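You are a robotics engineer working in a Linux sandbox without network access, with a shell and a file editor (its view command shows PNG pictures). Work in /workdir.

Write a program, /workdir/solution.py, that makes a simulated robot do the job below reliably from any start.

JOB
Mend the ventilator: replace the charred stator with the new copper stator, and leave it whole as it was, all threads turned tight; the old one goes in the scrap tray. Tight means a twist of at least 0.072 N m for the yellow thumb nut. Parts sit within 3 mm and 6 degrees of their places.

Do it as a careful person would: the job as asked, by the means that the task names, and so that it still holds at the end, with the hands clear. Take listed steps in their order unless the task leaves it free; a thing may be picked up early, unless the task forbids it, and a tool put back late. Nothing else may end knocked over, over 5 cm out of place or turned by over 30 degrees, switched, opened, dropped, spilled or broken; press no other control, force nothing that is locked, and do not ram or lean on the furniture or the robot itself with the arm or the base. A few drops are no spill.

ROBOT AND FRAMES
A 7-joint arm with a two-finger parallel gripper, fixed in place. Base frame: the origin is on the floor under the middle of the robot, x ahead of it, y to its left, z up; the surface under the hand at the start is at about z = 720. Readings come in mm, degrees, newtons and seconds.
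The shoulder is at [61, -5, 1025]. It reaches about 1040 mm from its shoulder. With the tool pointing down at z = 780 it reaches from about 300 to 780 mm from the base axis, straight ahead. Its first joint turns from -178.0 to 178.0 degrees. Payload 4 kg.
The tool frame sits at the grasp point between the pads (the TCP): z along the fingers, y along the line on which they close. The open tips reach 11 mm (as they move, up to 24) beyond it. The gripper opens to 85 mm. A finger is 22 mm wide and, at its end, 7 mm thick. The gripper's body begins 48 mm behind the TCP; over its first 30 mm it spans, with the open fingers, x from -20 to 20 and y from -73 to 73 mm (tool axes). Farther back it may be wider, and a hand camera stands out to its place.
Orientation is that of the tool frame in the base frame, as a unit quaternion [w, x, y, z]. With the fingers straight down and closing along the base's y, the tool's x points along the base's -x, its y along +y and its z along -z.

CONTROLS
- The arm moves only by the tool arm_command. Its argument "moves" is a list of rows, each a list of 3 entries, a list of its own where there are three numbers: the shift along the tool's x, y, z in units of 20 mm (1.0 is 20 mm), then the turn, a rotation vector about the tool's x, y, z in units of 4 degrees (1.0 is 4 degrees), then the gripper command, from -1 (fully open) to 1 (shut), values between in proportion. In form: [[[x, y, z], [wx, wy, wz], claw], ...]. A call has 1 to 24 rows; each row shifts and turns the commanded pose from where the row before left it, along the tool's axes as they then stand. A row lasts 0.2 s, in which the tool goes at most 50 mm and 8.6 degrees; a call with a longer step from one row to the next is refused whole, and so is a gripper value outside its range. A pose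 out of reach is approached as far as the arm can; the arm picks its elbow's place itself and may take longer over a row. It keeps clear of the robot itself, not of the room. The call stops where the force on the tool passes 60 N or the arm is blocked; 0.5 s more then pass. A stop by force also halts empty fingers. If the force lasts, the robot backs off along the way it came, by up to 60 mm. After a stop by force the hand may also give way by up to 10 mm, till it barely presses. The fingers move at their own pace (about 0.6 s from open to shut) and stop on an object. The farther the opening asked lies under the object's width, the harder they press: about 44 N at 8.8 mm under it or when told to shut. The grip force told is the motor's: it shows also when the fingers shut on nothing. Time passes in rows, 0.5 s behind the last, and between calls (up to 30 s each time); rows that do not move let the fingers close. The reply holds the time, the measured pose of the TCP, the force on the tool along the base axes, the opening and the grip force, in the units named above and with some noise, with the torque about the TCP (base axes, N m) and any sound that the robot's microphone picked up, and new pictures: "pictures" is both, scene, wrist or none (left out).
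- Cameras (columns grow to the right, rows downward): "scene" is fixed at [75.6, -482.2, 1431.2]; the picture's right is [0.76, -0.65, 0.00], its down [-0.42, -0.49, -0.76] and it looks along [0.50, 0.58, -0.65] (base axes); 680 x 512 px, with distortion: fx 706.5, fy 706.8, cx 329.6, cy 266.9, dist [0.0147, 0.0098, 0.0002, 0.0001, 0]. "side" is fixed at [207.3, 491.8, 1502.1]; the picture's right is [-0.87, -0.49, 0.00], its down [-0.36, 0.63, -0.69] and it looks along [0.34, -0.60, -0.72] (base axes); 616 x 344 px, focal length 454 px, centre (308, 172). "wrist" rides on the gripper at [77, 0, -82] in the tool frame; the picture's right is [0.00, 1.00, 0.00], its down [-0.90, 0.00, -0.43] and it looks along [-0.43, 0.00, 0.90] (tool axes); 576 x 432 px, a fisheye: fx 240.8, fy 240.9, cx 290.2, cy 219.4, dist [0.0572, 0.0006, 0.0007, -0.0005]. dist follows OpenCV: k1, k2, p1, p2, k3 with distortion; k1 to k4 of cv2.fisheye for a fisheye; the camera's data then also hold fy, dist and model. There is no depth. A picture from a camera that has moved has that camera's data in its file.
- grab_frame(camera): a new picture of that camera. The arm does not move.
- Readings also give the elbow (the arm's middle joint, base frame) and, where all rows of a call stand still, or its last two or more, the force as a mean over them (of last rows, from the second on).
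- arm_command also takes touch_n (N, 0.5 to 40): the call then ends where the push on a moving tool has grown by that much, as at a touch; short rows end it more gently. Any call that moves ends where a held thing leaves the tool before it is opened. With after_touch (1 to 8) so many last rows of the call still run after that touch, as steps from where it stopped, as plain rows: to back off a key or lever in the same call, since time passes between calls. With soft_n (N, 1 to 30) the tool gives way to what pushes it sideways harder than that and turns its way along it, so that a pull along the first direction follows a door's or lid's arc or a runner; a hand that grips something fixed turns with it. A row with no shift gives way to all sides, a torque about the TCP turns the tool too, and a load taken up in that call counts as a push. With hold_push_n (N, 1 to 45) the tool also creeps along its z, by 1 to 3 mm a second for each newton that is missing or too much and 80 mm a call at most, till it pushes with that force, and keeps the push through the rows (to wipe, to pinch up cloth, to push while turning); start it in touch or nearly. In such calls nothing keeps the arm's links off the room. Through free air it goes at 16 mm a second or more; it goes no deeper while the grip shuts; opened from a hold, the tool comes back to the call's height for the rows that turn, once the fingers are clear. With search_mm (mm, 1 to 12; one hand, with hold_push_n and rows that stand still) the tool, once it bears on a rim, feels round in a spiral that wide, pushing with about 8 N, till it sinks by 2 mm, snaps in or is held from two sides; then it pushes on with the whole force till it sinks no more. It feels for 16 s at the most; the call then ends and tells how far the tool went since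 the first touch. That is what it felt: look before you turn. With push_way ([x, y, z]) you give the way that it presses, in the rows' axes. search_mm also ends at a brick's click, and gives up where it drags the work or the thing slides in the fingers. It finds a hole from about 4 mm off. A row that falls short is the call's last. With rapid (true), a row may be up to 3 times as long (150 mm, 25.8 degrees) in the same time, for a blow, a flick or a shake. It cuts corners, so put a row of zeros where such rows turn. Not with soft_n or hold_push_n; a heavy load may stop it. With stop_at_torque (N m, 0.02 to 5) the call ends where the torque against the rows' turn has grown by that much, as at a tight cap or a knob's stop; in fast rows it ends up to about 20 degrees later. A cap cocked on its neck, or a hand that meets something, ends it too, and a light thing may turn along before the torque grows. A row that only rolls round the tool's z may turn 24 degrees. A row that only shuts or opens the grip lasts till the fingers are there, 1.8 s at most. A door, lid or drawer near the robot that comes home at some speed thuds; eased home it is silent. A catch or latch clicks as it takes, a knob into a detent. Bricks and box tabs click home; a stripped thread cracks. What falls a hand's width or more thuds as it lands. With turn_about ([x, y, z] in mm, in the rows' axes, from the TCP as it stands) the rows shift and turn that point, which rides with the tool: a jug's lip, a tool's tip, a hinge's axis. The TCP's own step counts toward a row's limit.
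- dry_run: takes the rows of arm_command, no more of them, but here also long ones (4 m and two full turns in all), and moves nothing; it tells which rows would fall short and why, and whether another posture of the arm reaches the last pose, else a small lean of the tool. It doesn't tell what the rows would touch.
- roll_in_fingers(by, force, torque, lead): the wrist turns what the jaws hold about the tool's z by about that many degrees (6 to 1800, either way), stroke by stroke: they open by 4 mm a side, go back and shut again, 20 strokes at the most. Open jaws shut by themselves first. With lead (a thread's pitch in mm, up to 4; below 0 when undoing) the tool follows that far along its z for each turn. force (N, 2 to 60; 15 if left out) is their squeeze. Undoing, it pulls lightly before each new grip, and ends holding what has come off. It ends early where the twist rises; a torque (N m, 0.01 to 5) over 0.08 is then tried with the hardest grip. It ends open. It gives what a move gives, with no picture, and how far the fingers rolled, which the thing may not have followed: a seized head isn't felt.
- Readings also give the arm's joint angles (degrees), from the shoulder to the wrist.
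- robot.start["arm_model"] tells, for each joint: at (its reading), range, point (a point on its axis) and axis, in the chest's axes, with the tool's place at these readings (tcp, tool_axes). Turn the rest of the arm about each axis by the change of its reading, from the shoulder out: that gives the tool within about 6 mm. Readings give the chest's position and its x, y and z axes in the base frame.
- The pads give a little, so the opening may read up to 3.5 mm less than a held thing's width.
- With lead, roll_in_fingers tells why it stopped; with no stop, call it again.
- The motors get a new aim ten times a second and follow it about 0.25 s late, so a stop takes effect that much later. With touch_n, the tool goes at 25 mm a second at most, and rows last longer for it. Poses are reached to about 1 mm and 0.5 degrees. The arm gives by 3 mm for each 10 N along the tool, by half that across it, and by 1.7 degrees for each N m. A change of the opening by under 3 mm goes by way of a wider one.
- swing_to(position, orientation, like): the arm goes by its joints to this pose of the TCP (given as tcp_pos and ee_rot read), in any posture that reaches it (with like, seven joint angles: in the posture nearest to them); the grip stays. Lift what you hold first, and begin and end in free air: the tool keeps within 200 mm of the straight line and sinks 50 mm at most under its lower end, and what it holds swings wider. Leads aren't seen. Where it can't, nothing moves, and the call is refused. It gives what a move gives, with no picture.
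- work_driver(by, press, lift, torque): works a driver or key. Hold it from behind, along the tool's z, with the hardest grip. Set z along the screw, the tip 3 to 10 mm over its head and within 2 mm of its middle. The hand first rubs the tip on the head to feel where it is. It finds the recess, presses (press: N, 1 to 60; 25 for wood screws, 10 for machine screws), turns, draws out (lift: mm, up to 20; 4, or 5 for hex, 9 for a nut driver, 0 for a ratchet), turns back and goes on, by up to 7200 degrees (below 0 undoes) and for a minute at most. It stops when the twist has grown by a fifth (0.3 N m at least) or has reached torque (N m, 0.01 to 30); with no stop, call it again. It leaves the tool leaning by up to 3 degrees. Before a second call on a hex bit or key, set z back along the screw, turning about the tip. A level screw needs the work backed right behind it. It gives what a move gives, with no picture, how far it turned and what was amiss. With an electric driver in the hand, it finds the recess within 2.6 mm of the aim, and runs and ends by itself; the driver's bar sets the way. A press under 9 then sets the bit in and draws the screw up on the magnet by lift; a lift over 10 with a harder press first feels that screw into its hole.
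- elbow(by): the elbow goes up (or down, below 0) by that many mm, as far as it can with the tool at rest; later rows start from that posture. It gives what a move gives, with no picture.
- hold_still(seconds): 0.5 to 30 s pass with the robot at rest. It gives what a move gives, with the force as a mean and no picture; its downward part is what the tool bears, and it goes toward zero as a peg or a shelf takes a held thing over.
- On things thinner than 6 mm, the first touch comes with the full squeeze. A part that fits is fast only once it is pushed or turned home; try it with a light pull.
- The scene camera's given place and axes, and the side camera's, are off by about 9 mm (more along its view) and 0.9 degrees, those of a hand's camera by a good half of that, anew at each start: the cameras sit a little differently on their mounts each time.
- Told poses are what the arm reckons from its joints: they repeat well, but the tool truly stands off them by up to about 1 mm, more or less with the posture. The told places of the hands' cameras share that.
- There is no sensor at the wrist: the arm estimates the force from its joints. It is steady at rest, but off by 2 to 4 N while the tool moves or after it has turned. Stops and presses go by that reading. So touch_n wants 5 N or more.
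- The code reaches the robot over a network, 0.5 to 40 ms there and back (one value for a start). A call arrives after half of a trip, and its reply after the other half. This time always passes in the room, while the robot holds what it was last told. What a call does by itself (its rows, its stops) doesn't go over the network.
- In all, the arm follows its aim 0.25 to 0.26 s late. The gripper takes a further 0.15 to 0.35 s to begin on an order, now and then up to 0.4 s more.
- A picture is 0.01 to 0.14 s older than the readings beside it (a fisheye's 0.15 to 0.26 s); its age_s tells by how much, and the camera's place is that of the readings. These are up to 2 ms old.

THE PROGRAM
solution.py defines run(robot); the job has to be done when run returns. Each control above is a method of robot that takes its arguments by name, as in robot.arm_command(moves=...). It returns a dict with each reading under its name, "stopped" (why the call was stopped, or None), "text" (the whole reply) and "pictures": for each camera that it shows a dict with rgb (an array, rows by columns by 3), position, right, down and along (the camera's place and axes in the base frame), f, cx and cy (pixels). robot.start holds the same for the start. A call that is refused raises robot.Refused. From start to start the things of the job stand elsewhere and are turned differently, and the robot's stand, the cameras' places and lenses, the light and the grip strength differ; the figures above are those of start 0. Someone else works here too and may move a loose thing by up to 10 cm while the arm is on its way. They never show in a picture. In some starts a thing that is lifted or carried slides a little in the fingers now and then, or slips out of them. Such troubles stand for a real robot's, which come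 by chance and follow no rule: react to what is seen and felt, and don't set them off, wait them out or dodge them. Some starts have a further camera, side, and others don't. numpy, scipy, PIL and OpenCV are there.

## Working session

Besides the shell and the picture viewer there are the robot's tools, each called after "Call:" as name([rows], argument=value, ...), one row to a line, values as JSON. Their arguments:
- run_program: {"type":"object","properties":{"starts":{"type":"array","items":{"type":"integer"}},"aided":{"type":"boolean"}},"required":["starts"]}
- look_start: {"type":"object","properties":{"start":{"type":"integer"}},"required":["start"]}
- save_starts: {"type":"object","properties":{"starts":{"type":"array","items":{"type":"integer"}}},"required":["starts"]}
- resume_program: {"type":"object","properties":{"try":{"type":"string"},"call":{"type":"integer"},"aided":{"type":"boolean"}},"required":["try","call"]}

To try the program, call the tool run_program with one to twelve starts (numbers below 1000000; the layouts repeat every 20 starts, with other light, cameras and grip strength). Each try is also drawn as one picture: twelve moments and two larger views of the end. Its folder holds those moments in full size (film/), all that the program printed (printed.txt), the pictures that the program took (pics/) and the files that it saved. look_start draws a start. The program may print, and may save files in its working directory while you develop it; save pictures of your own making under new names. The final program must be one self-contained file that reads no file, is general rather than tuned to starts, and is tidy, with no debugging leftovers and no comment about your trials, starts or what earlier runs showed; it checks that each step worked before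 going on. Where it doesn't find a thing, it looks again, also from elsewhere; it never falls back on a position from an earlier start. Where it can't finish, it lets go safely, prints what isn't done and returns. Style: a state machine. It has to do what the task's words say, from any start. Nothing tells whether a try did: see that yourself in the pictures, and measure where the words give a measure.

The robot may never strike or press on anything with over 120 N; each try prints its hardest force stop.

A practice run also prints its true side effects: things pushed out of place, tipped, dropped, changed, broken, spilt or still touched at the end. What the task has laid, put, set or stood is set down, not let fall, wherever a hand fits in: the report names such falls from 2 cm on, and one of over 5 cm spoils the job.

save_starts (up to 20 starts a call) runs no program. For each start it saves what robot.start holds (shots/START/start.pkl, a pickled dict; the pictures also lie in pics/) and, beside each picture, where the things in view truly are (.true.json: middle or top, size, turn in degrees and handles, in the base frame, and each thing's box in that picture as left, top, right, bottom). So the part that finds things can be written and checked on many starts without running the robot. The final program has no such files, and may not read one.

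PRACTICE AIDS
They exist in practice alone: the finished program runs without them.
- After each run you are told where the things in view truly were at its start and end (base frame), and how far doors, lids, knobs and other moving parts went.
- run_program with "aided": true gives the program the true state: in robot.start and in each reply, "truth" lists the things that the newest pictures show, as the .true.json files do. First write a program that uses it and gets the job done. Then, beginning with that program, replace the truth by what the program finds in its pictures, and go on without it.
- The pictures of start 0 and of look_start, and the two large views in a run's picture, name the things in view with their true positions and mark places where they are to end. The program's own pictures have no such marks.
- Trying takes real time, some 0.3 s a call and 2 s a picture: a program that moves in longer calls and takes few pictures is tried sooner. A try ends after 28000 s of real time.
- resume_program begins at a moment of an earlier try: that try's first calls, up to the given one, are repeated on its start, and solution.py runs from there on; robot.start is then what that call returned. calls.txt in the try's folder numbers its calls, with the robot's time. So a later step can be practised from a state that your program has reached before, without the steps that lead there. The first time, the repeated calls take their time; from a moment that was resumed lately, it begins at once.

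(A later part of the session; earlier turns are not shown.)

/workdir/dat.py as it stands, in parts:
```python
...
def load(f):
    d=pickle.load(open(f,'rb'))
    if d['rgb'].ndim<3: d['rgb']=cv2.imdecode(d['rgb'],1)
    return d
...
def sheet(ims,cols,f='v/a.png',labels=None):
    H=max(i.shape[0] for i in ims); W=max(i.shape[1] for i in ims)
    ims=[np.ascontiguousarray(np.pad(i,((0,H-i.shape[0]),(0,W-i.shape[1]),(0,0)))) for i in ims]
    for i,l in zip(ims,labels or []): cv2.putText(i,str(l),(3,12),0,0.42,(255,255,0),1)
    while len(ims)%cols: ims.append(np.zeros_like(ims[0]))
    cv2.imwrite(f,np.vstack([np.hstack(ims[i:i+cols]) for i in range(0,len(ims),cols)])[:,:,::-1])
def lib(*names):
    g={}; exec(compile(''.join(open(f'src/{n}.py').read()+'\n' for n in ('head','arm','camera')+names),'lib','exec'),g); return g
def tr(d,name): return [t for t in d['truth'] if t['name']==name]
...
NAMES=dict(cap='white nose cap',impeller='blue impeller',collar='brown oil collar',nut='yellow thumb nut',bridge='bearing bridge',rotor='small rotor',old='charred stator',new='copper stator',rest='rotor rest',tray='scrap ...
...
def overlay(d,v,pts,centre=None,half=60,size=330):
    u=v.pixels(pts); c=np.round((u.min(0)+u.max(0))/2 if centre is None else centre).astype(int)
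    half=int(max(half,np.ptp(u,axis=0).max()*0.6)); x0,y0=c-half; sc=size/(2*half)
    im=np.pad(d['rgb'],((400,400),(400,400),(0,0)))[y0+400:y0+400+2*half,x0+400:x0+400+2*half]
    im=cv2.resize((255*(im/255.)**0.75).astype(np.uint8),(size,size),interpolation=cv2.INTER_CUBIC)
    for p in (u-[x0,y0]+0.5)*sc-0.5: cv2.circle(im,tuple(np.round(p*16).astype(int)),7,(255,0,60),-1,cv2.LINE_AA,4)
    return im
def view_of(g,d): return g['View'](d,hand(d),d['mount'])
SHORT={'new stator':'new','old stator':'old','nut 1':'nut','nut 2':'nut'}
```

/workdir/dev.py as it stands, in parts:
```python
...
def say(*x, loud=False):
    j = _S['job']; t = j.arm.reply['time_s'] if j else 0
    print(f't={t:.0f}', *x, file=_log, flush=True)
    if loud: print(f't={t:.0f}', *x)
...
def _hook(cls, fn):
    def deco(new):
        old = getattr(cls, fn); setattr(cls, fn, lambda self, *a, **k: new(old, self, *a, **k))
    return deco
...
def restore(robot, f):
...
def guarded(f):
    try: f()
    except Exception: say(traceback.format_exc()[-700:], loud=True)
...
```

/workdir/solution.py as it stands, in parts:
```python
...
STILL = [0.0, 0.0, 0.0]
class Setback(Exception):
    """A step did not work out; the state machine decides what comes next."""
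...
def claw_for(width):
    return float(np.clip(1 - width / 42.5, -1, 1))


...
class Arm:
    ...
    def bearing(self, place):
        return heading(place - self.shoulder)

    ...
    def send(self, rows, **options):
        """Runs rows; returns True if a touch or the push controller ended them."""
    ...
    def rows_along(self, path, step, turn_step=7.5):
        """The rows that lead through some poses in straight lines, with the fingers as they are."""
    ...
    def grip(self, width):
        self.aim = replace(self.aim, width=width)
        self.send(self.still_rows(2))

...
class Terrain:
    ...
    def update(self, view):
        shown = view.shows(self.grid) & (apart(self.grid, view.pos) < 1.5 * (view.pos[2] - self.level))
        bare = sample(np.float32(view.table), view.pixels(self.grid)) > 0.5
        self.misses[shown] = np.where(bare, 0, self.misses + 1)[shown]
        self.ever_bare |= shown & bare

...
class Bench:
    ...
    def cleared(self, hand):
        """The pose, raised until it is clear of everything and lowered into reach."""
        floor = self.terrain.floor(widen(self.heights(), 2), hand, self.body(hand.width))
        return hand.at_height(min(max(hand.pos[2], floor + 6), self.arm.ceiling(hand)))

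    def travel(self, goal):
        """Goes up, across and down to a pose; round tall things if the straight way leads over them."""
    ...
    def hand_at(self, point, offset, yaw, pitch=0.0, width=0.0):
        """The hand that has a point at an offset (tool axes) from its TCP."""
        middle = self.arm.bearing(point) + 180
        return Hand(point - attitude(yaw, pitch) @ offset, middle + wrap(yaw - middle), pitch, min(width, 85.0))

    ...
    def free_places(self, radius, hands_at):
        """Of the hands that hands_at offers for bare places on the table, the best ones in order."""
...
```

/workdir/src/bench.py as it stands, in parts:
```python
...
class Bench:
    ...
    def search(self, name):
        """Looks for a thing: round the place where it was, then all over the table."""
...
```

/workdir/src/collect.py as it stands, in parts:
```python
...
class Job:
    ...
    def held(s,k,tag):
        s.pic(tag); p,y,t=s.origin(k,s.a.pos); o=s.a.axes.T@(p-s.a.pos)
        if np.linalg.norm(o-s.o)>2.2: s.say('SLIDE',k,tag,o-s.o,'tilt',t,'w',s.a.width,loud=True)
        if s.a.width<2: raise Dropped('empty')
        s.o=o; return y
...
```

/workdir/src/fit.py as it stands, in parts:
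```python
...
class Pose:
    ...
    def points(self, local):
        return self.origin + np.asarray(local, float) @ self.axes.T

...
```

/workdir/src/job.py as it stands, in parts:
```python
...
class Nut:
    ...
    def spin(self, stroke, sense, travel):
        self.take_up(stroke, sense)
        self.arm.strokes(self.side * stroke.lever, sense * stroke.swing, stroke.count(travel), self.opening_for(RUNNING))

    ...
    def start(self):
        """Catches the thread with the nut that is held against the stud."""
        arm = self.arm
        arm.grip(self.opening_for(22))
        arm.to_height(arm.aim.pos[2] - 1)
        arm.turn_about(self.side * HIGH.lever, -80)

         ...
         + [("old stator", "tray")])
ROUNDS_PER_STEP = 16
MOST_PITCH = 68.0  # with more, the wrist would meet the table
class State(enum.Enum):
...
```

```bash
cd /workdir && cat > t_drop.py <<'E'


_rng = np.random.default_rng(SEED)
@_hook(Repair, 'destination')
def _(old, j):
    if not _S.get('drop'): return old(j)
    _S['drop'] = 0
    a, b = j.arm, j.bench
    pitch = _S['pitch']
    hands = b.free_places(60, lambda p: [b.hand_at(p + _S['high'] * Z, b.held.origin, a.bearing(p) + (100 if pitch > 30 else 135), pitch)])
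    h = hands[0]; d = spin(_rng.uniform(0, 360))[:, 0] * _S['speed']
    b.travel(b.cleared(replace(h, pos=h.pos - 3 * d)))
    goal = replace(a.aim, pos=a.aim.pos + 4 * d)
    rows = a.rows_along([goal], _S['speed'] + 0.1)
    for r in rows[1:]: r[2] = claw_for(a.gripped + 25)
    a.aim = goal; a.send(rows + [[STILL, STILL, rows[-1][2]]] * 3); say('DROPPED', j.name, pitch, a.pos - b.centre, loud=True)
    a.grip(0.0); a.grip(0.0)
    raise Setback('dropped')
def run(robot):
    import glob
    t = robot.start['time_s']
    f = min(glob.glob(f'/workdir/runs/{BASE}/snap*.pk'), key=lambda f: abs(float(f.split('snap')[1][:-3]) - t))
    j = restore(robot, f)
    for name, pitch, high, speed in PLAN:
        _S.update(drop=1, pitch=pitch, high=high, speed=speed)
        j.steps = [(name, 'rest' if name == 'rotor' else 'table')]; j.placed.discard(name); j.rounds = 0
        j.withdraw = lambda: State.END
        guarded(j.run); say('RESULT', name, 'ok' if not j.steps else 'FAILED', j.rounds, loud=True)
E
cat > mkdrop.sh <<'E'
#!/bin/sh
# usage: mkdrop.sh BASE SEED PLAN
printf "\nBASE, SEED, PLAN = '%s', %s, %s\n" "$1" "$2" "$3" > /tmp/plan.py
./build.sh dev.py && cat /tmp/plan.py t_drop.py >> solution.py
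E
chmod +x mkdrop.sh; cat build.sh; sed -i 's/^ROUNDS_PER_STEP = 16/ROUNDS_PER_STEP = 16/' src/job.py; ./mkdrop.sh 026_start7 1 "[('nut 1',30,100,25),('bridge',30,100,25),('cap',30,100,25),('collar',30,100,25),('new stator',50,100,25),('impeller',40,100,25),('rotor',10,100,25)]"; echo "ROUNDS_PER_STEP = 8" >> solution.py; python3 -c "import solution"; rm -f detail.txt
```

```text
#!/bin/sh
cd /workdir; cat src/head.py src/arm.py src/camera.py src/shapes.py src/fit.py src/terrain.py src/bench.py src/job.py "$@" > solution.py
```

Call:
resume_program(try="026_start7", call=260, aided=true)

```text
start 7: the program ran to its end; ended at 1141 s after 315 calls; force stops 0; side effects: none; picture: runs/027_start7/film.png
truly, at the start (base frame, mm): copper stator middle [610.0, 260.0, 739.0], turned -132.0 degrees; small rotor middle [450.0, 15.0, 799.0], turned -90.0 degrees; bearing bridge middle [450.0, 15.0, 801.0], turned -90.0 degrees; brown oil collar middle [450.0, 15.0, 818.0], turned -90.0 degrees; blue impeller middle [450.0, 4.0, 835.0], turned -90.0 degrees; yellow thumb nut middle [473.0, -8.0, 799.0], turned -90.0 degrees; yellow thumb nut middle [427.0, 38.0, 799.0], turned -90.0 degrees; white nose cap middle [450.0, 15.0, 857.0], turned -90.0 degrees; charred stator middle [450.0, 15.0, 777.0], turned -90.0 degrees; scrap top [590.0, -215.0, 724.0], turned -90.0 degrees; rotor rest middle [570.0, 145.0, 731.0], turned -90.0 degrees
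truly, at the end (base frame, mm): copper stator middle [599.0, 56.0, 739.0], turned 16.0 degrees; small rotor middle [569.0, 144.0, 785.0], turned -73.0 degrees; bearing bridge middle [500.0, 306.0, 731.0], turned -154.0 degrees; brown oil collar middle [581.0, -66.0, 724.0], turned 119.0 degrees; blue impeller middle [347.0, -175.0, 731.0], turned -167.0 degrees; yellow thumb nut middle [499.0, -115.0, 727.0], turned -130.0 degrees; yellow thumb nut middle [399.0, 155.0, 727.0], turned -44.0 degrees; white nose cap middle [478.0, 167.0, 731.0], turned 32.0 degrees; charred stator middle [591.0, -214.0, 743.0], turned -135.0 degrees; scrap top [590.0, -215.0, 724.0], turned -90.0 degrees; rotor rest middle [570.0, 145.0, 731.0], turned -90.0 degrees; ventilator leaflet middle [764.0, 15.0, 853.0], turned -90.0 degrees; scrap tray middle [590.0, -215.0, 734.0], turned -90.0 degrees
re is no room on the table at [ -93.  -188.6   66. ]
t=1008 SETBACK PARK [('impeller', 'table')] there is no room on the table at [ -93.  -188.6   66. ]
t=1008 SETBACK PARK [('impeller', 'table')] there is no room on the table at [ -93.  -188.6   66. ]
t=1008 SETBACK PARK [('impeller', 'table')] there is no room on the table at [ -93.  -188.6   66. ]
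t=1008 SETBACK PARK [('impeller', 'table')] there is no room on the table at [ -93.  -188.6   66. ]
Not done (there is no room on the table): impeller to the table
t=1015 RESULT impeller FAILED 8
t=1019 SEE rotor free 0.00 [561.7 136.4 732.7] yaw 0.0 tilt 0 d [-8. -8.  0.] ERR [-7.3 -7.6 -0.3] 0.0 cpu 0.2
t=1032 SPOT rotor 0.65 [119.7 130.4  13. ] yaw 0 tilt 0 ERR [ 0.5  2.1 -0.3] 0.0 cpu 7.7
t=1044 SEE rotor free 0.00 [561.5 138.1 732.7] yaw 0.0 tilt 0 d [-8. -8.  0.] ERR [-7.5 -5.9 -0.3] 0.0 cpu 0.2
t=1057 SPOT rotor 0.64 [119.6 129.5  13. ] yaw 0 tilt 0 ERR [ 0.4  1.3 -0.3] 0.0 cpu 6.9
t=1067 SEE rotor free 0.00 [561.4 137.3 732.7] yaw 0.0 tilt 0 d [-8. -8.  0.] ERR [-7.6 -6.7 -0.3] 0.0 cpu 0.2
t=1080 SPOT rotor 0.66 [119.5 130.   13. ] yaw 0 tilt 0 ERR [ 0.3  1.7 -0.3] 0.0 cpu 9.0
t=1093 SEE rotor free 0.00 [561.3 137.7 732.7] yaw 0.0 tilt 0 d [-8. -8.  0.] ERR [-7.7 -6.3 -0.3] 0.0 cpu 0.2
t=1106 SPOT rotor 0.64 [119.5 130.3  13. ] yaw 0 tilt 0 ERR [ 0.3  2.  -0.3] 0.0 cpu 7.8
t=1117 SEE rotor free 0.00 [561.3 138.  732.7] yaw 0.0 tilt 0 d [-8. -8.  0.] ERR [-7.7 -6.  -0.3] 0.0 cpu 0.2
t=1131 SPOT rotor 0.65 [119.2 130.3  13. ] yaw 0 tilt 0 ERR [ 0.   2.  -0.3] 0.0 cpu 7.3
t=1141 SEE rotor free 0.00 [561.  138.  732.7] yaw 0.0 tilt 0 d [-8. -8.  0.] ERR [-8.  -6.  -0.3] 0.0 cpu 0.2
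t=1141 SETBACK LOCATE [('rotor', 'rest')] the rotor is not where it seems to be at [120.  128.3 155.8]
t=1141 ution.py", line 1734, in guarded
    try: f()
         ~^^
  File "solution.py", line 1342, in run
    state = getattr(self, state.name.lower())()
  File "solution.py", line 1660, in <lambda>
    old = getattr(cls, fn); setattr(cls, fn, lambda self, *a, **k: new(old, self, *a, **k))
                                                                   ~~~^^^^^^^^^^^^^^^^^^^^
  File "solution.py", line 1710, in _w
    try: return old(j)
                ~~~^^^
  File "solution.py", line 1618, in recover
    bench.lose(self.name)
    ~~~~~~~~~~^^^^^^^^^^^
  File "solution.py", line 879, in lose
    self.lost[name] = self.poses.pop(name)
                      ~~~~~~~~~~~~~~^^^^^^
KeyError: 'rotor'

t=1141 RESULT rotor FAILED 1
```

```bash
cd /workdir; grep -v "^   t=" runs/027_start7/detail.txt | grep -v PIC | cut -c1-170 | head -150
```

```text
t=543 STATE SURVEY [('nut 1', 'table')] 0
t=543 STATE LOCATE [('nut 1', 'table')] 0
t=549 SEE nut 1 free 0.65 [399.9 154.7 719.7] yaw 0.0 tilt 0 d [-0.4  0.5  0. ] ERR [-0.1  0.7 -0.3] 0.0 cpu 0.1
t=555 STATE LIFT [('nut 1', 'table')] 1
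t=557 SETBACK LIFT [('nut 1', 'table')] there is no room on the table at [-53.4 140.6  61. ]
t=557 STATE RECOVER [('nut 1', 'table')] 2
t=557 STATE PARK [('nut 1', 'table')] 2
t=564 STATE LOCATE [('nut 1', 'table')] 2
t=565 SEE nut 1 free 0.65 [399.2 155.2 719.7] yaw 0.0 tilt 0 d [0.4 0.3 0. ] ERR [ 0.2  0.2 -0.3] 0.0 cpu 0.1
t=565 RESULT nut 1 ok 0
t=565 STATE SURVEY [('bridge', 'table')] 0
t=565 STATE LOCATE [('bridge', 'table')] 0
t=569 SEE bridge free 0.56 [411.9 254.6 719.7] yaw 148.9 tilt 0 d [-0.1  0.1  0. ] ERR [-1.1  0.6 -0.3] -0.1 cpu 0.3
t=576 STATE LIFT [('bridge', 'table')] 1
t=581 DROPPED bridge 30 [-115.5  248.5  135.6]
t=582 SETBACK LIFT [('bridge', 'table')] it slipped out of the fingers at [-115.5  248.6  135.5]
t=582 STATE RECOVER [('bridge', 'table')] 2
t=585 STATE LOCATE [('bridge', 'table')] 2
t=600 SPOT bridge 0.61 [-65.9 272.6  26. ] yaw 132 tilt 180 TRUE tilt 180 c [384.0, 288.0, 733.0] cpu 1.6
t=606 SEE bridge free 0.55 [383.9 288.1 745.7] yaw 132.7 tilt 180 d [ 0.1 -0.3  0. ] TRUE tilt 180 c [384.0, 288.0, 733.0] cpu 1.1
t=614 STATE LIFT [('bridge', 'table')] 3
t=616 STATE PARK [('bridge', 'table')] 3
t=632 STATE LOCATE [('bridge', 'table')] 3
t=638 SEE bridge free 0.30 [493.3 312.4 731.7] yaw 31.7 tilt 90 d [ 0.9 -2.4  0. ] TRUE tilt 90 c [499.0, 301.0, 731.0] cpu 0.9
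t=646 SEE bridge free 0.40 [493.3 314.4 731.7] yaw 22.7 tilt 90 d [0. 2. 0.] TRUE tilt 90 c [499.0, 301.0, 731.0] cpu 1.1
t=659 STATE RECOVER [('bridge', 'table')] 5
t=662 STATE LOCATE [('bridge', 'table')] 5
t=662 SEE bridge free 0.30 [493.2 312.1 731.7] yaw 32.1 tilt 90 d [-0.1 -2.3  0. ] TRUE tilt 90 c [499.0, 301.0, 731.0] cpu 1.2
t=673 SEE bridge free 0.38 [493.2 314.3 731.7] yaw 22.5 tilt 90 d [0.1 2.2 0. ] TRUE tilt 90 c [499.0, 301.0, 731.0] cpu 1.0
t=686 STATE RECOVER [('bridge', 'table')] 7
t=689 STATE LOCATE [('bridge', 'table')] 7
t=689 SEE bridge free 0.29 [497.6 317.9 731.7] yaw 19.1 tilt 90 d [4.3 3.6 0. ] TRUE tilt 90 c [503.0, 307.0, 731.0] cpu 0.9
t=698 STATE GIVE_UP [('bridge', 'table')] 9
t=700 RESULT bridge FAILED 9
t=700 STATE SURVEY [('cap', 'table')] 0
t=700 STATE LOCATE [('cap', 'table')] 0
t=705 SEE cap free 0.55 [469.1 165.6 719.7] yaw 0.0 tilt 0 d [ 0.3 -0.1  0. ] ERR [ 0.1  0.6 -0.3] 0.0 cpu 0.2
t=711 STATE LIFT [('cap', 'table')] 1
t=719 DROPPED cap 30 [-60.4 233.5 122.1]
t=720 SETBACK LIFT [('cap', 'table')] it slipped out of the fingers at [-60.4 233.5 122. ]
t=720 STATE RECOVER [('cap', 'table')] 2
t=723 STATE LOCATE [('cap', 'table')] 2
t=737 SPOT cap 0.65 [109.5 273.7  11.5] yaw -151 tilt 90 TRUE tilt 90 c [554.0, 299.0, 731.0] cpu 0.9
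t=743 SEE cap free 0.57 [559.4 288.7 731.2] yaw -152.0 tilt 90 d [ 0.1 -0.7  0. ] TRUE tilt 90 c [554.0, 299.0, 731.0] cpu 0.8
t=750 STATE LIFT [('cap', 'table')] 3
t=752 STATE PARK [('cap', 'table')] 3
t=760 STATE LOCATE [('cap', 'table')] 3
t=761 SEE cap free 0.51 [482.9 158.3 731.2] yaw -148.1 tilt 90 d [0.1 0.5 0. ] TRUE tilt 90 c [477.0, 167.0, 731.0] cpu 0.8
t=768 STATE LIFT [('cap', 'table')] 4
t=770 STATE PARK [('cap', 'table')] 4
t=777 STATE LOCATE [('cap', 'table')] 4
t=778 SEE cap free 0.49 [484.8 157.4 731.2] yaw -149.1 tilt 90 d [ 0.4 -0.8  0. ] TRUE tilt 90 c [479.0, 167.0, 731.0] cpu 0.8
t=784 STATE LIFT [('cap', 'table')] 5
t=786 STATE PARK [('cap', 'table')] 5
t=794 STATE LOCATE [('cap', 'table')] 5
t=794 SEE cap free 0.51 [483.9 158.  731.2] yaw -149.3 tilt 90 d [-0.   0.9  0. ] TRUE tilt 90 c [478.0, 167.0, 731.0] cpu 0.8
t=802 STATE LIFT [('cap', 'table')] 6
t=804 STATE PARK [('cap', 'table')] 6
t=811 STATE LOCATE [('cap', 'table')] 6
t=812 SEE cap free 0.49 [485.2 157.5 731.2] yaw -147.8 tilt 90 d [0.8 0.1 0. ] TRUE tilt 90 c [479.0, 166.0, 731.0] cpu 0.6
t=820 STATE LIFT [('cap', 'table')] 7
t=822 STATE PARK [('cap', 'table')] 7
t=829 STATE LOCATE [('cap', 'table')] 7
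t=829 SEE cap free 0.50 [484.2 158.  731.2] yaw -148.0 tilt 90 d [0.  0.8 0. ] TRUE tilt 90 c [479.0, 167.0, 731.0] cpu 0.8
t=837 STATE LIFT [('cap', 'table')] 8
t=839 STATE PARK [('cap', 'table')] 8
t=846 STATE LOCATE [('cap', 'table')] 8
t=847 SEE cap free 0.51 [483.9 157.6 731.2] yaw -149.7 tilt 90 d [-0.4 -0.2  0. ] TRUE tilt 90 c [478.0, 167.0, 731.0] cpu 0.8
t=847 SETBACK LOCATE [('cap', 'table')] it does not stay in its place at [ 28.6 151.6  73.7]
t=847 STATE GIVE_UP [('cap', 'table')] 10
t=850 RESULT cap FAILED 10
t=850 STATE SURVEY [('collar', 'table')] 0
t=850 STATE LOCATE [('collar', 'table')] 0
t=854 SEE collar free 0.62 [560.2 -86.6 719.7] yaw 0.0 tilt 0 d [0.1 0.4 0. ] ERR [ 0.2  0.4 -0.3] 0.0 cpu 0.2
t=860 STATE LIFT [('collar', 'table')] 1
t=869 DROPPED collar 30 [-68.3 259.7 121.8]
t=871 SETBACK LIFT [('collar', 'table')] it slipped out of the fingers at [-68.3 259.7 121.8]
t=871 STATE RECOVER [('collar', 'table')] 2
t=873 STATE LOCATE [('collar', 'table')] 2
t=888 SPOT collar 0.64 [-53.6 203.1   0. ] yaw 0 tilt 0 TRUE tilt 180 c [397.0, 218.0, 724.0] cpu 0.5
t=893 SEE collar free 0.45 [396.7 219.1 719.7] yaw 0.0 tilt 0 d [0.5 0.3 0. ] TRUE tilt 180 c [397.0, 218.0, 724.0] cpu 0.2
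t=899 STATE LIFT [('collar', 'table')] 3
t=901 STATE PARK [('collar', 'table')] 3
t=910 STATE LOCATE [('collar', 'table')] 3
t=911 SEE collar free 0.62 [581.  -66.  719.7] yaw 0.0 tilt 0 d [ 0.4 -0.4  0. ] TRUE tilt 180 c [581.0, -66.0, 724.0] cpu 0.2
t=911 RESULT collar ok 0
t=911 STATE SURVEY [('new stator', 'table')] 0
t=911 STATE LOCATE [('new stator', 'table')] 0
t=922 SEE new stator free 0.40 [609.5 260.5 719.7] yaw 93.2 tilt 0 d [0.4 0.4 0. ] ERR [-0.5  0.5 -0.3] 0.2 cpu 0.7
t=930 STATE LIFT [('new stator', 'table')] 1
t=932 SETBACK LIFT [('new stator', 'table')] there is no room on the table at [159.7 244.5  61.3]
t=932 STATE RECOVER [('new stator', 'table')] 2
t=932 STATE PARK [('new stator', 'table')] 2
t=946 STATE LOCATE [('new stator', 'table')] 2
t=950 SEE new stator free 0.44 [599.   56.7 719.7] yaw 61.6 tilt 0 d [-1.7  1.3  0. ] ERR [ 0.   0.7 -0.3] 0.6 cpu 0.4
t=952 SEE new stator free 0.44 [598.9  56.6 719.7] yaw 61.5 tilt 0 d [-0.1 -0.1  0. ] ERR [-0.1  0.6 -0.3] 0.5 cpu 0.5
t=952 RESULT new stator ok 0
t=952 STATE SURVEY [('impeller', 'table')] 0
t=952 STATE LOCATE [('impeller', 'table')] 0
t=958 SEE impeller free 0.59 [ 398.5 -195.5  719.7] yaw -0.1 tilt 0 d [ 0.3 -0.4  0. ] ERR [ 0.2  0.2 -0.3] -0.1 cpu 0.3
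t=965 STATE LIFT [('impeller', 'table')] 1
t=973 DROPPED impeller 40 [ -20.4 -176.1  126.1]
t=975 SETBACK LIFT [('impeller', 'table')] it slipped out of the fingers at [ -20.3 -176.2  126.3]
t=975 STATE RECOVER [('impeller', 'table')] 2
t=978 STATE LOCATE [('impeller', 'table')] 2
t=993 SPOT impeller 0.60 [ -92.4 -187.6    0. ] yaw 73 tilt 0 ERR [-0.1  0.7 -0.3] -0.2 cpu 1.4
t=1000 SEE impeller free 0.50 [ 357.1 -172.3  719.7] yaw 72.6 tilt 0 d [-0.2 -0.4  0. ] ERR [-0.3  0.3 -0.3] -0.4 cpu 0.4
t=1007 STATE LIFT [('impeller', 'table')] 3
t=1008 STATE PARK [('impeller', 'table')] 3
t=1008 SETBACK PARK [('impeller', 'table')] there is no room on the table at [ -93.  -188.6   66. ]
t=1008 STATE RECOVER [('impeller', 'table')] 4
t=1008 STATE PARK [('impeller', 'table')] 4
t=1008 SETBACK PARK [('impeller', 'table')] there is no room on the table at [ -93.  -188.6   66. ]
t=1008 STATE RECOVER [('impeller', 'table')] 5
t=1008 STATE PARK [('impeller', 'table')] 5
t=1008 SETBACK PARK [('impeller', 'table')] there is no room on the table at [ -93.  -188.6   66. ]
t=1008 STATE RECOVER [('impeller', 'table')] 6
t=1008 STATE PARK [('impeller', 'table')] 6
t=1008 SETBACK PARK [('impeller', 'table')] there is no room on the table at [ -93.  -188.6   66. ]
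t=1008 STATE RECOVER [('impeller', 'table')] 7
t=1008 STATE PARK [('impeller', 'table')] 7
t=1008 SETBACK PARK [('impeller', 'table')] there is no room on the table at [ -93.  -188.6   66. ]
t=1008 STATE GIVE_UP [('impeller', 'table')] 8
t=1015 RESULT impeller FAILED 8
t=1015 STATE SURVEY [('rotor', 'rest')] 0
t=1015 STATE LOCATE [('rotor', 'rest')] 0
t=1019 SEE rotor free 0.00 [561.7 136.4 732.7] yaw 0.0 tilt 0 d [-8. -8.  0.] ERR [-7.3 -7.6 -0.3] 0.0 cpu 0.2
t=1032 SPOT rotor 0.65 [119.7 130.4  13. ] yaw 0 tilt 0 ERR [ 0.5  2.1 -0.3] 0.0 cpu 7.7
t=1044 SEE rotor free 0.00 [561.5 138.1 732.7] yaw 0.0 tilt 0 d [-8. -8.  0.] ERR [-7.5 -5.9 -0.3] 0.0 cpu 0.2
t=1057 SPOT rotor 0.64 [119.6 129.5  13. ] yaw 0 tilt 0 ERR [ 0.4  1.3 -0.3] 0.0 cpu 6.9
t=1067 SEE rotor free 0.00 [561.4 137.3 732.7] yaw 0.0 tilt 0 d [-8. -8.  0.] ERR [-7.6 -6.7 -0.3] 0.0 cpu 0.2
t=1080 SPOT rotor 0.66 [119.5 130.   13. ] yaw 0 tilt 0 ERR [ 0.3  1.7 -0.3] 0.0 cpu 9.0
t=1093 SEE rotor free 0.00 [561.3 137.7 732.7] yaw 0.0 tilt 0 d [-8. -8.  0.] ERR [-7.7 -6.3 -0.3] 0.0 cpu 0.2
t=1106 SPOT rotor 0.64 [119.5 130.3  13. ] yaw 0 tilt 0 ERR [ 0.3  2.  -0.3] 0.0 cpu 7.8
t=1117 SEE rotor free 0.00 [561.3 138.  732.7] yaw 0.0 tilt 0 d [-8. -8.  0.] ERR [-7.7 -6.  -0.3] 0.0 cpu 0.2
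t=1131 SPOT rotor 0.65 [119.2 130.3  13. ] yaw 0 tilt 0 ERR [ 0.   2.  -0.3] 0.0 cpu 7.3
t=1141 SEE rotor free 0.00 [561.  138.  732.7] yaw 0.0 tilt 0 d [-8. -8.  0.] ERR [-8.  -6.  -0.3] 0.0 cpu 0.2
t=1141 SETBACK LOCATE [('rotor', 'rest')] the rotor is not where it seems to be at [120.  128.3 155.8]
t=1141 STATE RECOVER [('rotor', 'rest')] 1
t=1141 ution.py", line 1734, in guarded
    try: f()
         ~^^
  File "solution.py", line 1342, in run
    state = getattr(self, state.name.lower())()
  File "solution.py", line 1660, in <lambda>
    old = getattr(cls, fn); setattr(cls, fn, lambda self, *a, **k: new(old, self, *a, **k))
                                                                   ~~~^^^^^^^^^^^^^^^^^^^^
  File "solution.py", line 1710, in _w
    try: return old(j)
                ~~~^^^
```

View /workdir/runs/027_start7/film.png

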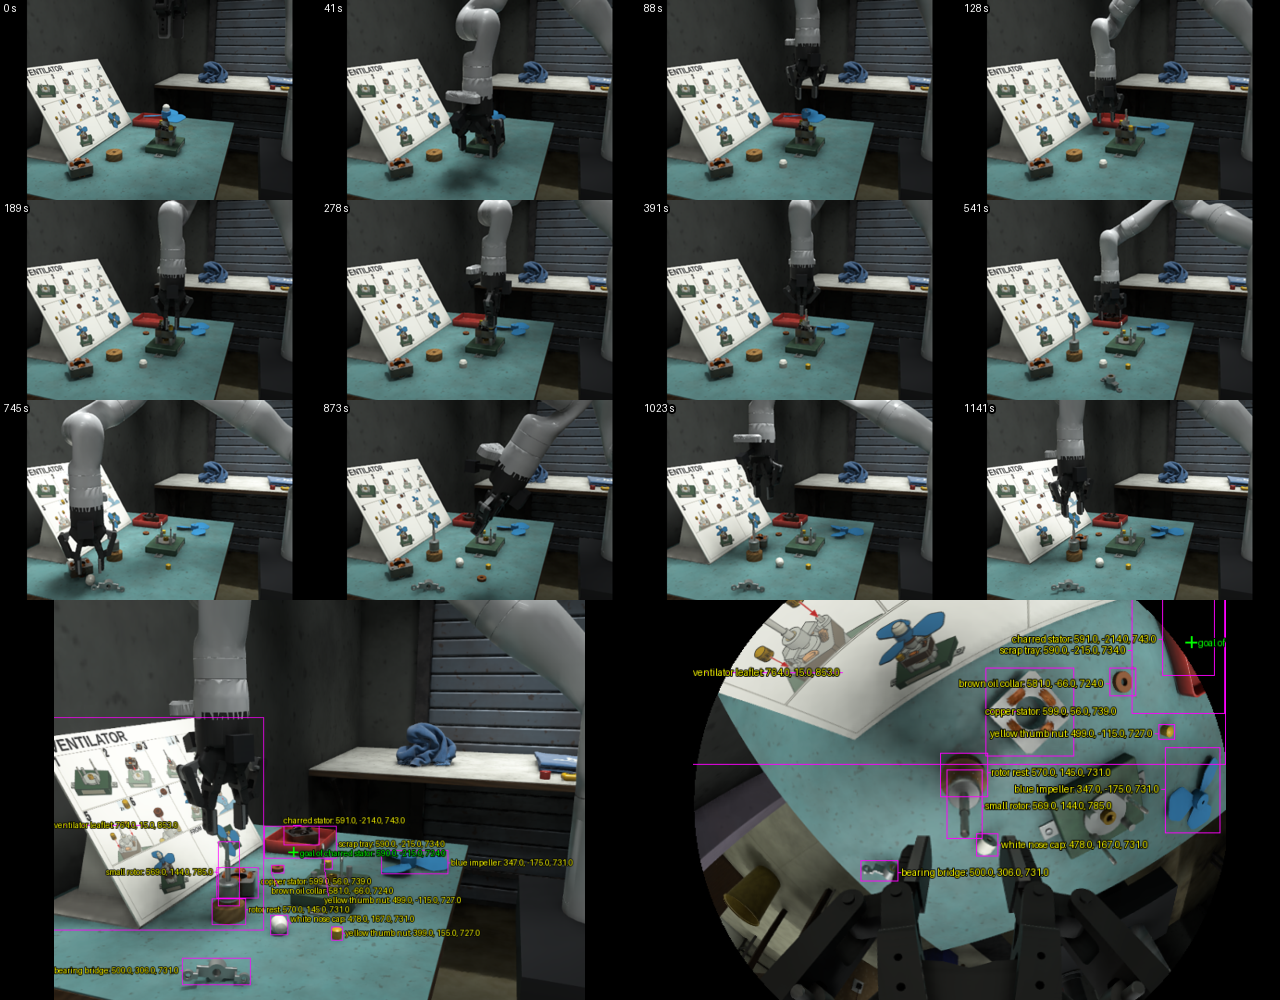

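```bash
cd /workdir && awk -F'[= ]+' '{t=($1==""?$3:$2)} t>=606 && t<=662' runs/027_start7/detail.txt | cut -c1-200 | sed 's/ e=\[[^]]*\]//' ; echo; awk -F'[= ]+' '{t=($1==""?$3:$2)} t>=743 && t<=778' runs/027_start7/detail.txt | cut -c1-200| sed 's/ e=\[[^]]*\]//'; ls runs/027_start7/*.pkl | xargs -n1 basename | tr '\n' ' '
```

```text
   t=606 n=18 p=[388.  291.4 794.3] y=222.3 pi=-15 F=[-0.7, 1.7, 0.0] w=85.1 gf=0.0 j=[ 10  63 -61  89  49  76 -39] []  
   t=606 n=1 p=[388.3 291.5 794.7] y=222.3 pi=-15 F=[0.0, 2.8, -1.3] w=85.1 gf=0.0 j=[ 10  63 -61  89  49  76 -39] ['pictur']  
t=606 PIC 6 bridge_locate
t=606 SEE bridge free 0.55 [383.9 288.1 745.7] yaw 132.7 tilt 180 d [ 0.1 -0.3  0. ] TRUE tilt 180 c [384.0, 288.0, 733.0] cpu 1.1
t=606 STATE PICK [('bridge', 'table')] 3
   t=608 n=1 p=[388.3 291.5 794.7] y=222.7 pi=-15 F=[-0.8, 2.8, -0.5] w=85.1 gf=0.1 j=[ 10  63 -61  89  49  76 -39] []  
   t=609 n=2 p=[388.7 291.6 779.1] y=222.7 pi=-15 F=[1.3, 3.2, 0.2] w=84.8 gf=0.2 j=[ 11  64 -60  89  50  74 -40] []  
   t=610 n=2 p=[388.3 292.5 779.3] y=222.7 pi=-15 F=[-0.2, 2.6, -0.4] w=84.8 gf=0.1 j=[ 11  64 -60  89  50  74 -40] []  
   t=613 n=11 p=[388.4 292.8 749.7] y=222.7 pi=-15 F=[0.2, -0.3, 2.0] w=84.8 gf=0.0 j=[ 12  66 -58  90  52  72 -40] ['touch_']  
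   t=614 n=2 p=[388.3 292.8 750. ] y=222.7 pi=-15 F=[0.3, -0.8, 1.1] w=78.1 gf=30.8 j=[ 12  66 -58  90  52  72 -40] []  
t=614 STATE LIFT [('bridge', 'table')] 3
   t=616 n=6 p=[388.4 291.6 779.8] y=222.7 pi=-15 F=[0.9, -0.6, -2.7] w=78.1 gf=31.0 j=[ 11  64 -60  89  50  75 -39] ['touch_']  
t=616 STATE PARK [('bridge', 'table')] 3
   t=625 n=38 p=[491.7 318.9 761.5] y=115.0 pi=68 F=[-2.7, 1.4, -0.3] w=78.1 gf=30.6 j=[  60   82   -6   48   54  102 -143] []  
   t=628 n=14 p=[492.  318.9 737.5] y=115.1 pi=68 F=[-0.1, 1.5, -2.2] w=78.1 gf=30.7 j=[  60   85   -5   46   53  102 -144] ['touch_'] stopped in row 12: the force on the tool changed by 
   t=629 n=6 p=[491.6 318.8 735.5] y=115.1 pi=68 F=[1.0, -2.9, -0.7] w=78.1 gf=30.5 j=[  60   86   -5   46   53  101 -144] ['touch_'] stopped in row 3: the force on the tool changed by as
   t=630 n=5 p=[491.9 318.5 735.5] y=115.1 pi=68 F=[-2.9, 0.7, 0.8] w=78.1 gf=31.0 j=[  60   86   -5   46   53  101 -144] ['touch_'] stopped in row 3: the force on the tool changed by as 
   t=631 n=2 p=[491.9 318.5 735.5] y=115.1 pi=68 F=[-1.7, 0.2, -0.6] w=85.1 gf=0.1 j=[  60   86   -5   46   53  101 -144] []  
   t=632 n=3 p=[492.  318.3 780.3] y=115.1 pi=68 F=[-0.7, 2.0, 0.9] w=85.1 gf=0.0 j=[  60   80   -4   50   53  102 -142] []  
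t=632 STATE LOCATE [('bridge', 'table')] 3
   t=633 n=1 p=[492.1 318.4 780.3] y=115.1 pi=68 F=[0.1, 2.4, 0.5] w=85.1 gf=0.1 j=[  60   80   -4   50   53  102 -142] []  
   t=637 n=14 p=[507.3 287.9 795.1] y=120.0 pi=-15 F=[1.3, 0.5, 2.4] w=39.2 gf=0.0 j=[   0   56  -44   86   26   51 -107] []  
   t=638 n=1 p=[507.3 288.  794.9] y=120.0 pi=-15 F=[1.3, 0.4, 2.5] w=39.2 gf=0.1 j=[   0   56  -44   86   26   51 -107] ['pictur']  
t=638 PIC 7 bridge_locate
t=638 SEE bridge free 0.30 [493.3 312.4 731.7] yaw 31.7 tilt 90 d [ 0.9 -2.4  0. ] TRUE tilt 90 c [499.0, 301.0, 731.0] cpu 0.9
   t=645 n=28 p=[506.8 290.3 795.7] y=301.7 pi=0 F=[1.2, 2.1, 1.6] w=39.2 gf=0.1 j=[  0  69 -72  86  67  75  43] []  
   t=646 n=1 p=[506.7 290.4 795.5] y=301.7 pi=0 F=[2.3, 1.3, 0.7] w=39.2 gf=0.0 j=[  0  69 -72  86  67  75  43] ['pictur']  
t=646 PIC 8 bridge_locate
t=646 SEE bridge free 0.40 [493.3 314.4 731.7] yaw 22.7 tilt 90 d [0. 2. 0.] TRUE tilt 90 c [499.0, 301.0, 731.0] cpu 1.1
t=646 STATE PICK [('bridge', 'table')] 4
   t=653 n=26 p=[504.9 285.1 795.3] y=112.7 pi=-15 F=[0.7, 0.4, 2.7] w=39.2 gf=0.1 j=[   0   54  -43   89   26   47 -114] []  
   t=654 n=3 p=[504.3 285.9 779.2] y=112.7 pi=-15 F=[1.3, 1.9, 3.6] w=39.2 gf=0.0 j=[   0   56  -42   89   27   45 -114] []  
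   t=655 n=2 p=[505.7 285.5 780.8] y=112.7 pi=-15 F=[2.2, 2.9, 2.1] w=39.2 gf=0.1 j=[   0   56  -42   89   27   46 -114] []  
   t=658 n=11 p=[505.9 285.4 754.1] y=112.6 pi=-15 F=[-0.3, -3.2, 2.3] w=39.2 gf=0.3 j=[   1   58  -40   90   27   43 -113] ['touch_'] stopped in row 11: the force on the tool changed by 
   t=659 n=2 p=[506.2 284.9 753.4] y=112.6 pi=-15 F=[-0.3, -0.7, 5.8] w=40.0 gf=1.8 j=[   1   58  -40   89   27   43 -113] ['touch_']  
t=659 SETBACK PICK [('bridge', 'table')] something is in the way of the fingers at [ 56.4 269.2  33.7]
t=659 STATE RECOVER [('bridge', 'table')] 5
   t=661 n=2 p=[506.  285.  753.7] y=112.6 pi=-15 F=[0.1, 0.5, -0.8] w=50.4 gf=0.1 j=[   1   58  -40   89   27   43 -113] []  
   t=662 n=2 p=[505.5 285.6 795.4] y=112.6 pi=-15 F=[-1.1, 0.8, -0.1] w=50.4 gf=0.1 j=[   0   54  -42   88   24   47 -112] []  
t=662 STATE LOCATE [('bridge', 'table')] 5
   t=662 n=1 p=[505.7 285.7 795.5] y=112.6 pi=-15 F=[-0.2, -0.6, -0.4] w=50.4 gf=0.0 j=[   0   54  -42   88   24   47 -112] ['pictur']  
t=662 PIC 9 bridge_locate
t=662 SEE bridge free 0.30 [493.2 312.1 731.7] yaw 32.1 tilt 90 d [-0.1 -2.3  0. ] TRUE tilt 90 c [499.0, 301.0, 731.0] cpu 1.2

   t=743 n=1 p=[552.6 299.9 795.6] y=118.5 pi=0 F=[0.7, 0.6, 0.6] w=40.3 gf=0.1 j=[  14   56  -35   76   34   59 -116] ['pictur']  
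t=743 PIC 16 cap_locate
t=743 SEE cap free 0.57 [559.4 288.7 731.2] yaw -152.0 tilt 90 d [ 0.1 -0.7  0. ] TRUE tilt 90 c [554.0, 299.0, 731.0] cpu 0.8
t=743 STATE PICK [('cap', 'table')] 3
   t=744 n=1 p=[552.9 298.6 795.7] y=118.0 pi=0 F=[0.2, 2.4, -1.6] w=40.3 gf=0.1 j=[  14   56  -35   76   33   59 -116] []  
   t=745 n=3 p=[552.5 299.5 775.6] y=118.0 pi=0 F=[-0.2, 1.6, -0.2] w=40.3 gf=0.1 j=[  14   57  -34   76   34   56 -116] []  
   t=746 n=2 p=[554.7 298.9 774.8] y=118.0 pi=0 F=[-0.7, 2.0, 0.3] w=40.3 gf=0.1 j=[  14   58  -34   76   34   56 -116] []  
   t=749 n=9 p=[554.2 299.3 749.8] y=118.0 pi=0 F=[1.1, -1.2, -0.6] w=40.3 gf=0.1 j=[  15   59  -32   76   35   54 -117] ['touch_']  
   t=750 n=2 p=[554.1 299.2 749.7] y=118.0 pi=0 F=[2.2, -0.9, 1.5] w=21.3 gf=31.3 j=[  15   60  -32   76   35   54 -117] []  
t=750 STATE LIFT [('cap', 'table')] 3
   t=752 n=6 p=[554.6 299.  780.7] y=118.0 pi=0 F=[-1.8, 0.5, -4.4] w=21.3 gf=30.7 j=[  14   57  -34   76   34   57 -116] ['touch_']  
t=752 STATE PARK [('cap', 'table')] 3
   t=755 n=11 p=[476.5 168.3 768.9] y=121.6 pi=0 F=[-2.1, 0.0, -2.9] w=21.3 gf=30.7 j=[   0   47  -33  105   38   40 -114] []  
   t=757 n=14 p=[477.  168.  749.8] y=121.3 pi=-0 F=[0.6, 0.4, 2.7] w=21.3 gf=30.6 j=[   1   49  -32  105   40   38 -116] ['touch_'] stopped in row 9: the force on the tool changed by as 
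   t=758 n=7 p=[476.9 168.  749.8] y=121.3 pi=-0 F=[0.2, -0.1, 0.5] w=21.3 gf=30.6 j=[   1   49  -32  105   40   38 -116] ['touch_'] stopped in row 3: the force on the tool changed by as 
   t=759 n=2 p=[476.9 168.  749.8] y=121.3 pi=-0 F=[-0.4, -0.8, -0.3] w=37.5 gf=0.2 j=[   1   49  -32  105   40   38 -116] []  
   t=760 n=3 p=[477.1 167.7 795.3] y=121.3 pi=-0 F=[-2.7, 0.0, -2.8] w=37.5 gf=0.0 j=[  -1   44  -35  104   36   44 -112] []  
t=760 STATE LOCATE [('cap', 'table')] 3
   t=761 n=1 p=[477.3 168.  794.5] y=121.3 pi=-0 F=[-2.1, 0.8, -3.1] w=37.5 gf=0.1 j=[  -1   44  -35  104   36   44 -112] ['pictur']  
t=761 PIC 17 cap_locate
t=761 SEE cap free 0.51 [482.9 158.3 731.2] yaw -148.1 tilt 90 d [0.1 0.5 0. ] TRUE tilt 90 c [477.0, 167.0, 731.0] cpu 0.8
t=761 STATE PICK [('cap', 'table')] 4
   t=763 n=1 p=[476.6 168.7 794.3] y=121.9 pi=0 F=[-0.3, -1.9, -0.3] w=40.3 gf=0.1 j=[  -1   44  -35  104   36   44 -112] []  
   t=764 n=3 p=[476.5 168.8 775.3] y=121.9 pi=0 F=[-0.2, 1.5, -0.5] w=40.3 gf=0.0 j=[   0   46  -33  104   37   41 -113] []  
   t=767 n=9 p=[476.2 168.7 750.2] y=121.9 pi=0 F=[-0.6, -2.2, 0.2] w=40.3 gf=0.0 j=[   1   49  -32  105   40   38 -115] ['touch_']  
   t=768 n=2 p=[476.3 168.7 750.2] y=121.9 pi=0 F=[-1.0, -1.7, -0.9] w=21.3 gf=30.8 j=[   1   49  -32  105   40   38 -115] []  
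t=768 STATE LIFT [('cap', 'table')] 4
   t=770 n=6 p=[476.7 168.6 780. ] y=121.9 pi=0 F=[1.5, 0.4, -1.5] w=21.3 gf=30.8 j=[   0   46  -34  104   37   42 -113] ['touch_']  
t=770 STATE PARK [('cap', 'table')] 4
   t=771 n=3 p=[477.3 168.3 769.5] y=121.6 pi=0 F=[2.2, 1.3, 1.1] w=21.3 gf=31.6 j=[   0   46  -33  105   38   40 -113] []  
   t=774 n=14 p=[478.  168.9 749.7] y=121.8 pi=-0 F=[0.8, -0.2, 1.1] w=21.3 gf=30.5 j=[   1   49  -32  105   40   38 -115] ['touch_'] stopped in row 9: the force on the tool changed by as
   t=775 n=7 p=[478.  168.8 749.7] y=121.8 pi=-0 F=[-2.3, 1.6, 0.2] w=21.3 gf=30.8 j=[   1   49  -32  105   40   38 -115] ['touch_'] stopped in row 2: the force on the tool changed by as 
   t=776 n=2 p=[478.  168.9 749.7] y=121.8 pi=-0 F=[-1.9, 1.1, -0.2] w=37.5 gf=0.0 j=[   1   49  -32  105   40   38 -115] []  
   t=777 n=3 p=[478.3 168.1 795.3] y=121.8 pi=-0 F=[-1.4, 0.8, -0.2] w=37.5 gf=0.0 j=[  -1   44  -35  103   35   44 -111] []  
t=777 STATE LOCATE [('cap', 'table')] 4
   t=778 n=1 p=[478.2 168.2 795. ] y=121.8 pi=-0 F=[-2.3, 0.3, -1.3] w=37.5 gf=0.0 j=[  -1   44  -35  103   35   44 -111] ['pictur']  
t=778 PIC 18 cap_locate
t=778 SEE cap free 0.49 [484.8 157.4 731.2] yaw -149.1 tilt 90 d [ 0.4 -0.8  0. ] TRUE tilt 90 c [479.0, 167.0, 731.0] cpu 0.8
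t=778 STATE PICK [('cap', 'table')] 5
000_nut1_locate.pkl 001_nut1_locate.pkl 002_bridge_locate.pkl 003_bridge_locate.pkl 004_bridge_locate.pkl 005_bridge_locate.pkl 006_bridge_locate.pkl 007_bridge_locate.pkl 008_bridge_locate.pkl 009_bridge_locate.pkl 010_bridge_locate.pkl 011_bridge_locate.pkl 012_cap_locate.pkl 013_cap_locate.pkl 014_cap_locate.pkl 015_cap_locate.pkl 016_cap_locate.pkl 017_cap_locate.pkl 018_cap_locate.pkl 019_cap_locate.pkl 020_cap_locate.pkl 021_cap_locate.pkl 022_cap_locate.pkl 023_collar_locate.pkl 024_collar_locate.pkl 025_collar_locate.pkl 026_collar_locate.pkl 027_collar_locate.pkl 028_collar_locate.pkl 029_newstator_locate.pkl 030_newstator_locate.pkl 031_newstator_locate.pkl 032_impeller_locate.pkl 033_impeller_locate.pkl 034_impeller_locate.pkl 035_impeller_locate.pkl 036_impeller_locate.pkl 037_rotor_locate.pkl 038_rotor_locate.pkl 039_rotor_locate.pkl 040_rotor_locate.pkl 041_rotor_locate.pkl 042_rotor_locate.pkl 043_rotor_locate.pkl 044_rotor_locate.pkl 045_rotor_locate.pkl 046_rotor_locate.pkl 047_rotor_locate.pkl 048_rotor_locate.pkl 049_rotor_locate.pkl 050_rotor_locate.pkl 051_rotor_locate.pkl 052_rotor_locate.pkl 053_rotor_locate.pkl 054_rotor_locate.pkl 055_rotor_locate.pkl 056_rotor_locate.pkl 057_rotor_locate.pkl 
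```

```bash
cd /workdir && cat > x_ov.py <<'E'
import sys
from dat import *
g=lib('shapes','fit','terrain')
def show(run,nums,name,cols=4,size=330,again=None):
    ims=[];labels=[]
    for n in nums:
        d=load(glob.glob(f'{run}/{n:03d}_*')[0]); v=view_of(g,d); k=g['KINDS'][name]
        log=open(f'{run}/detail.txt').read().split(f' PIC {n} ')[1]
        m=re.search(r'SEE '+name+r' \w+ ([\d.-]+) \[(.*?)\] yaw ([\d.-]+) tilt (\d+)',log)
        o=np.array(m[2].split(),float); yaw=float(m[3]); tilt=float(m[4])
        p=g['Pose'](g['spin'](yaw)@g['turned'](g['X'],tilt),o)
        if again: p=again(v,k,p)
        s=g['Sketch'](v,k,p)
        ims.append(overlay(d,v,p.points(s.edge_points),half=40,size=size)); labels.append(f'{n} {m[1]} {p.score:.2f} y{p.yaw:.0f} t{p.tilt:.0f}')
        print(n,[{a:t[a] for a in t if a not in('box','name')} for t in tr(d,NAMES[SHORT.get(name,name)])] if d.get('truth') else '')
    sheet(ims,cols,labels=labels)
if __name__=='__main__': show(sys.argv[1],eval(sys.argv[2]),sys.argv[3])
E
python3 x_ov.py runs/027_start7 "[6,7,8,11]" bridge
```

```text
6 [{'centre': [384.0, 288.0, 733.0], 'size': [59.0, 59.0, 26.0], 'yaw': -3.0, 'tilt': 180, 'foot_top_z': [720.0, 747.0]}]
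7 [{'centre': [499.0, 301.0, 731.0], 'size': [59.0, 59.0, 26.0], 'yaw': -155.0, 'tilt': 90, 'foot_top_z': [689.0, 772.0]}]
8 [{'centre': [499.0, 301.0, 731.0], 'size': [59.0, 59.0, 26.0], 'yaw': -155.0, 'tilt': 90, 'foot_top_z': [689.0, 772.0]}]
11 [{'centre': [503.0, 307.0, 731.0], 'size': [59.0, 59.0, 26.0], 'yaw': -153.0, 'tilt': 90, 'foot_top_z': [689.0, 772.0]}]
```

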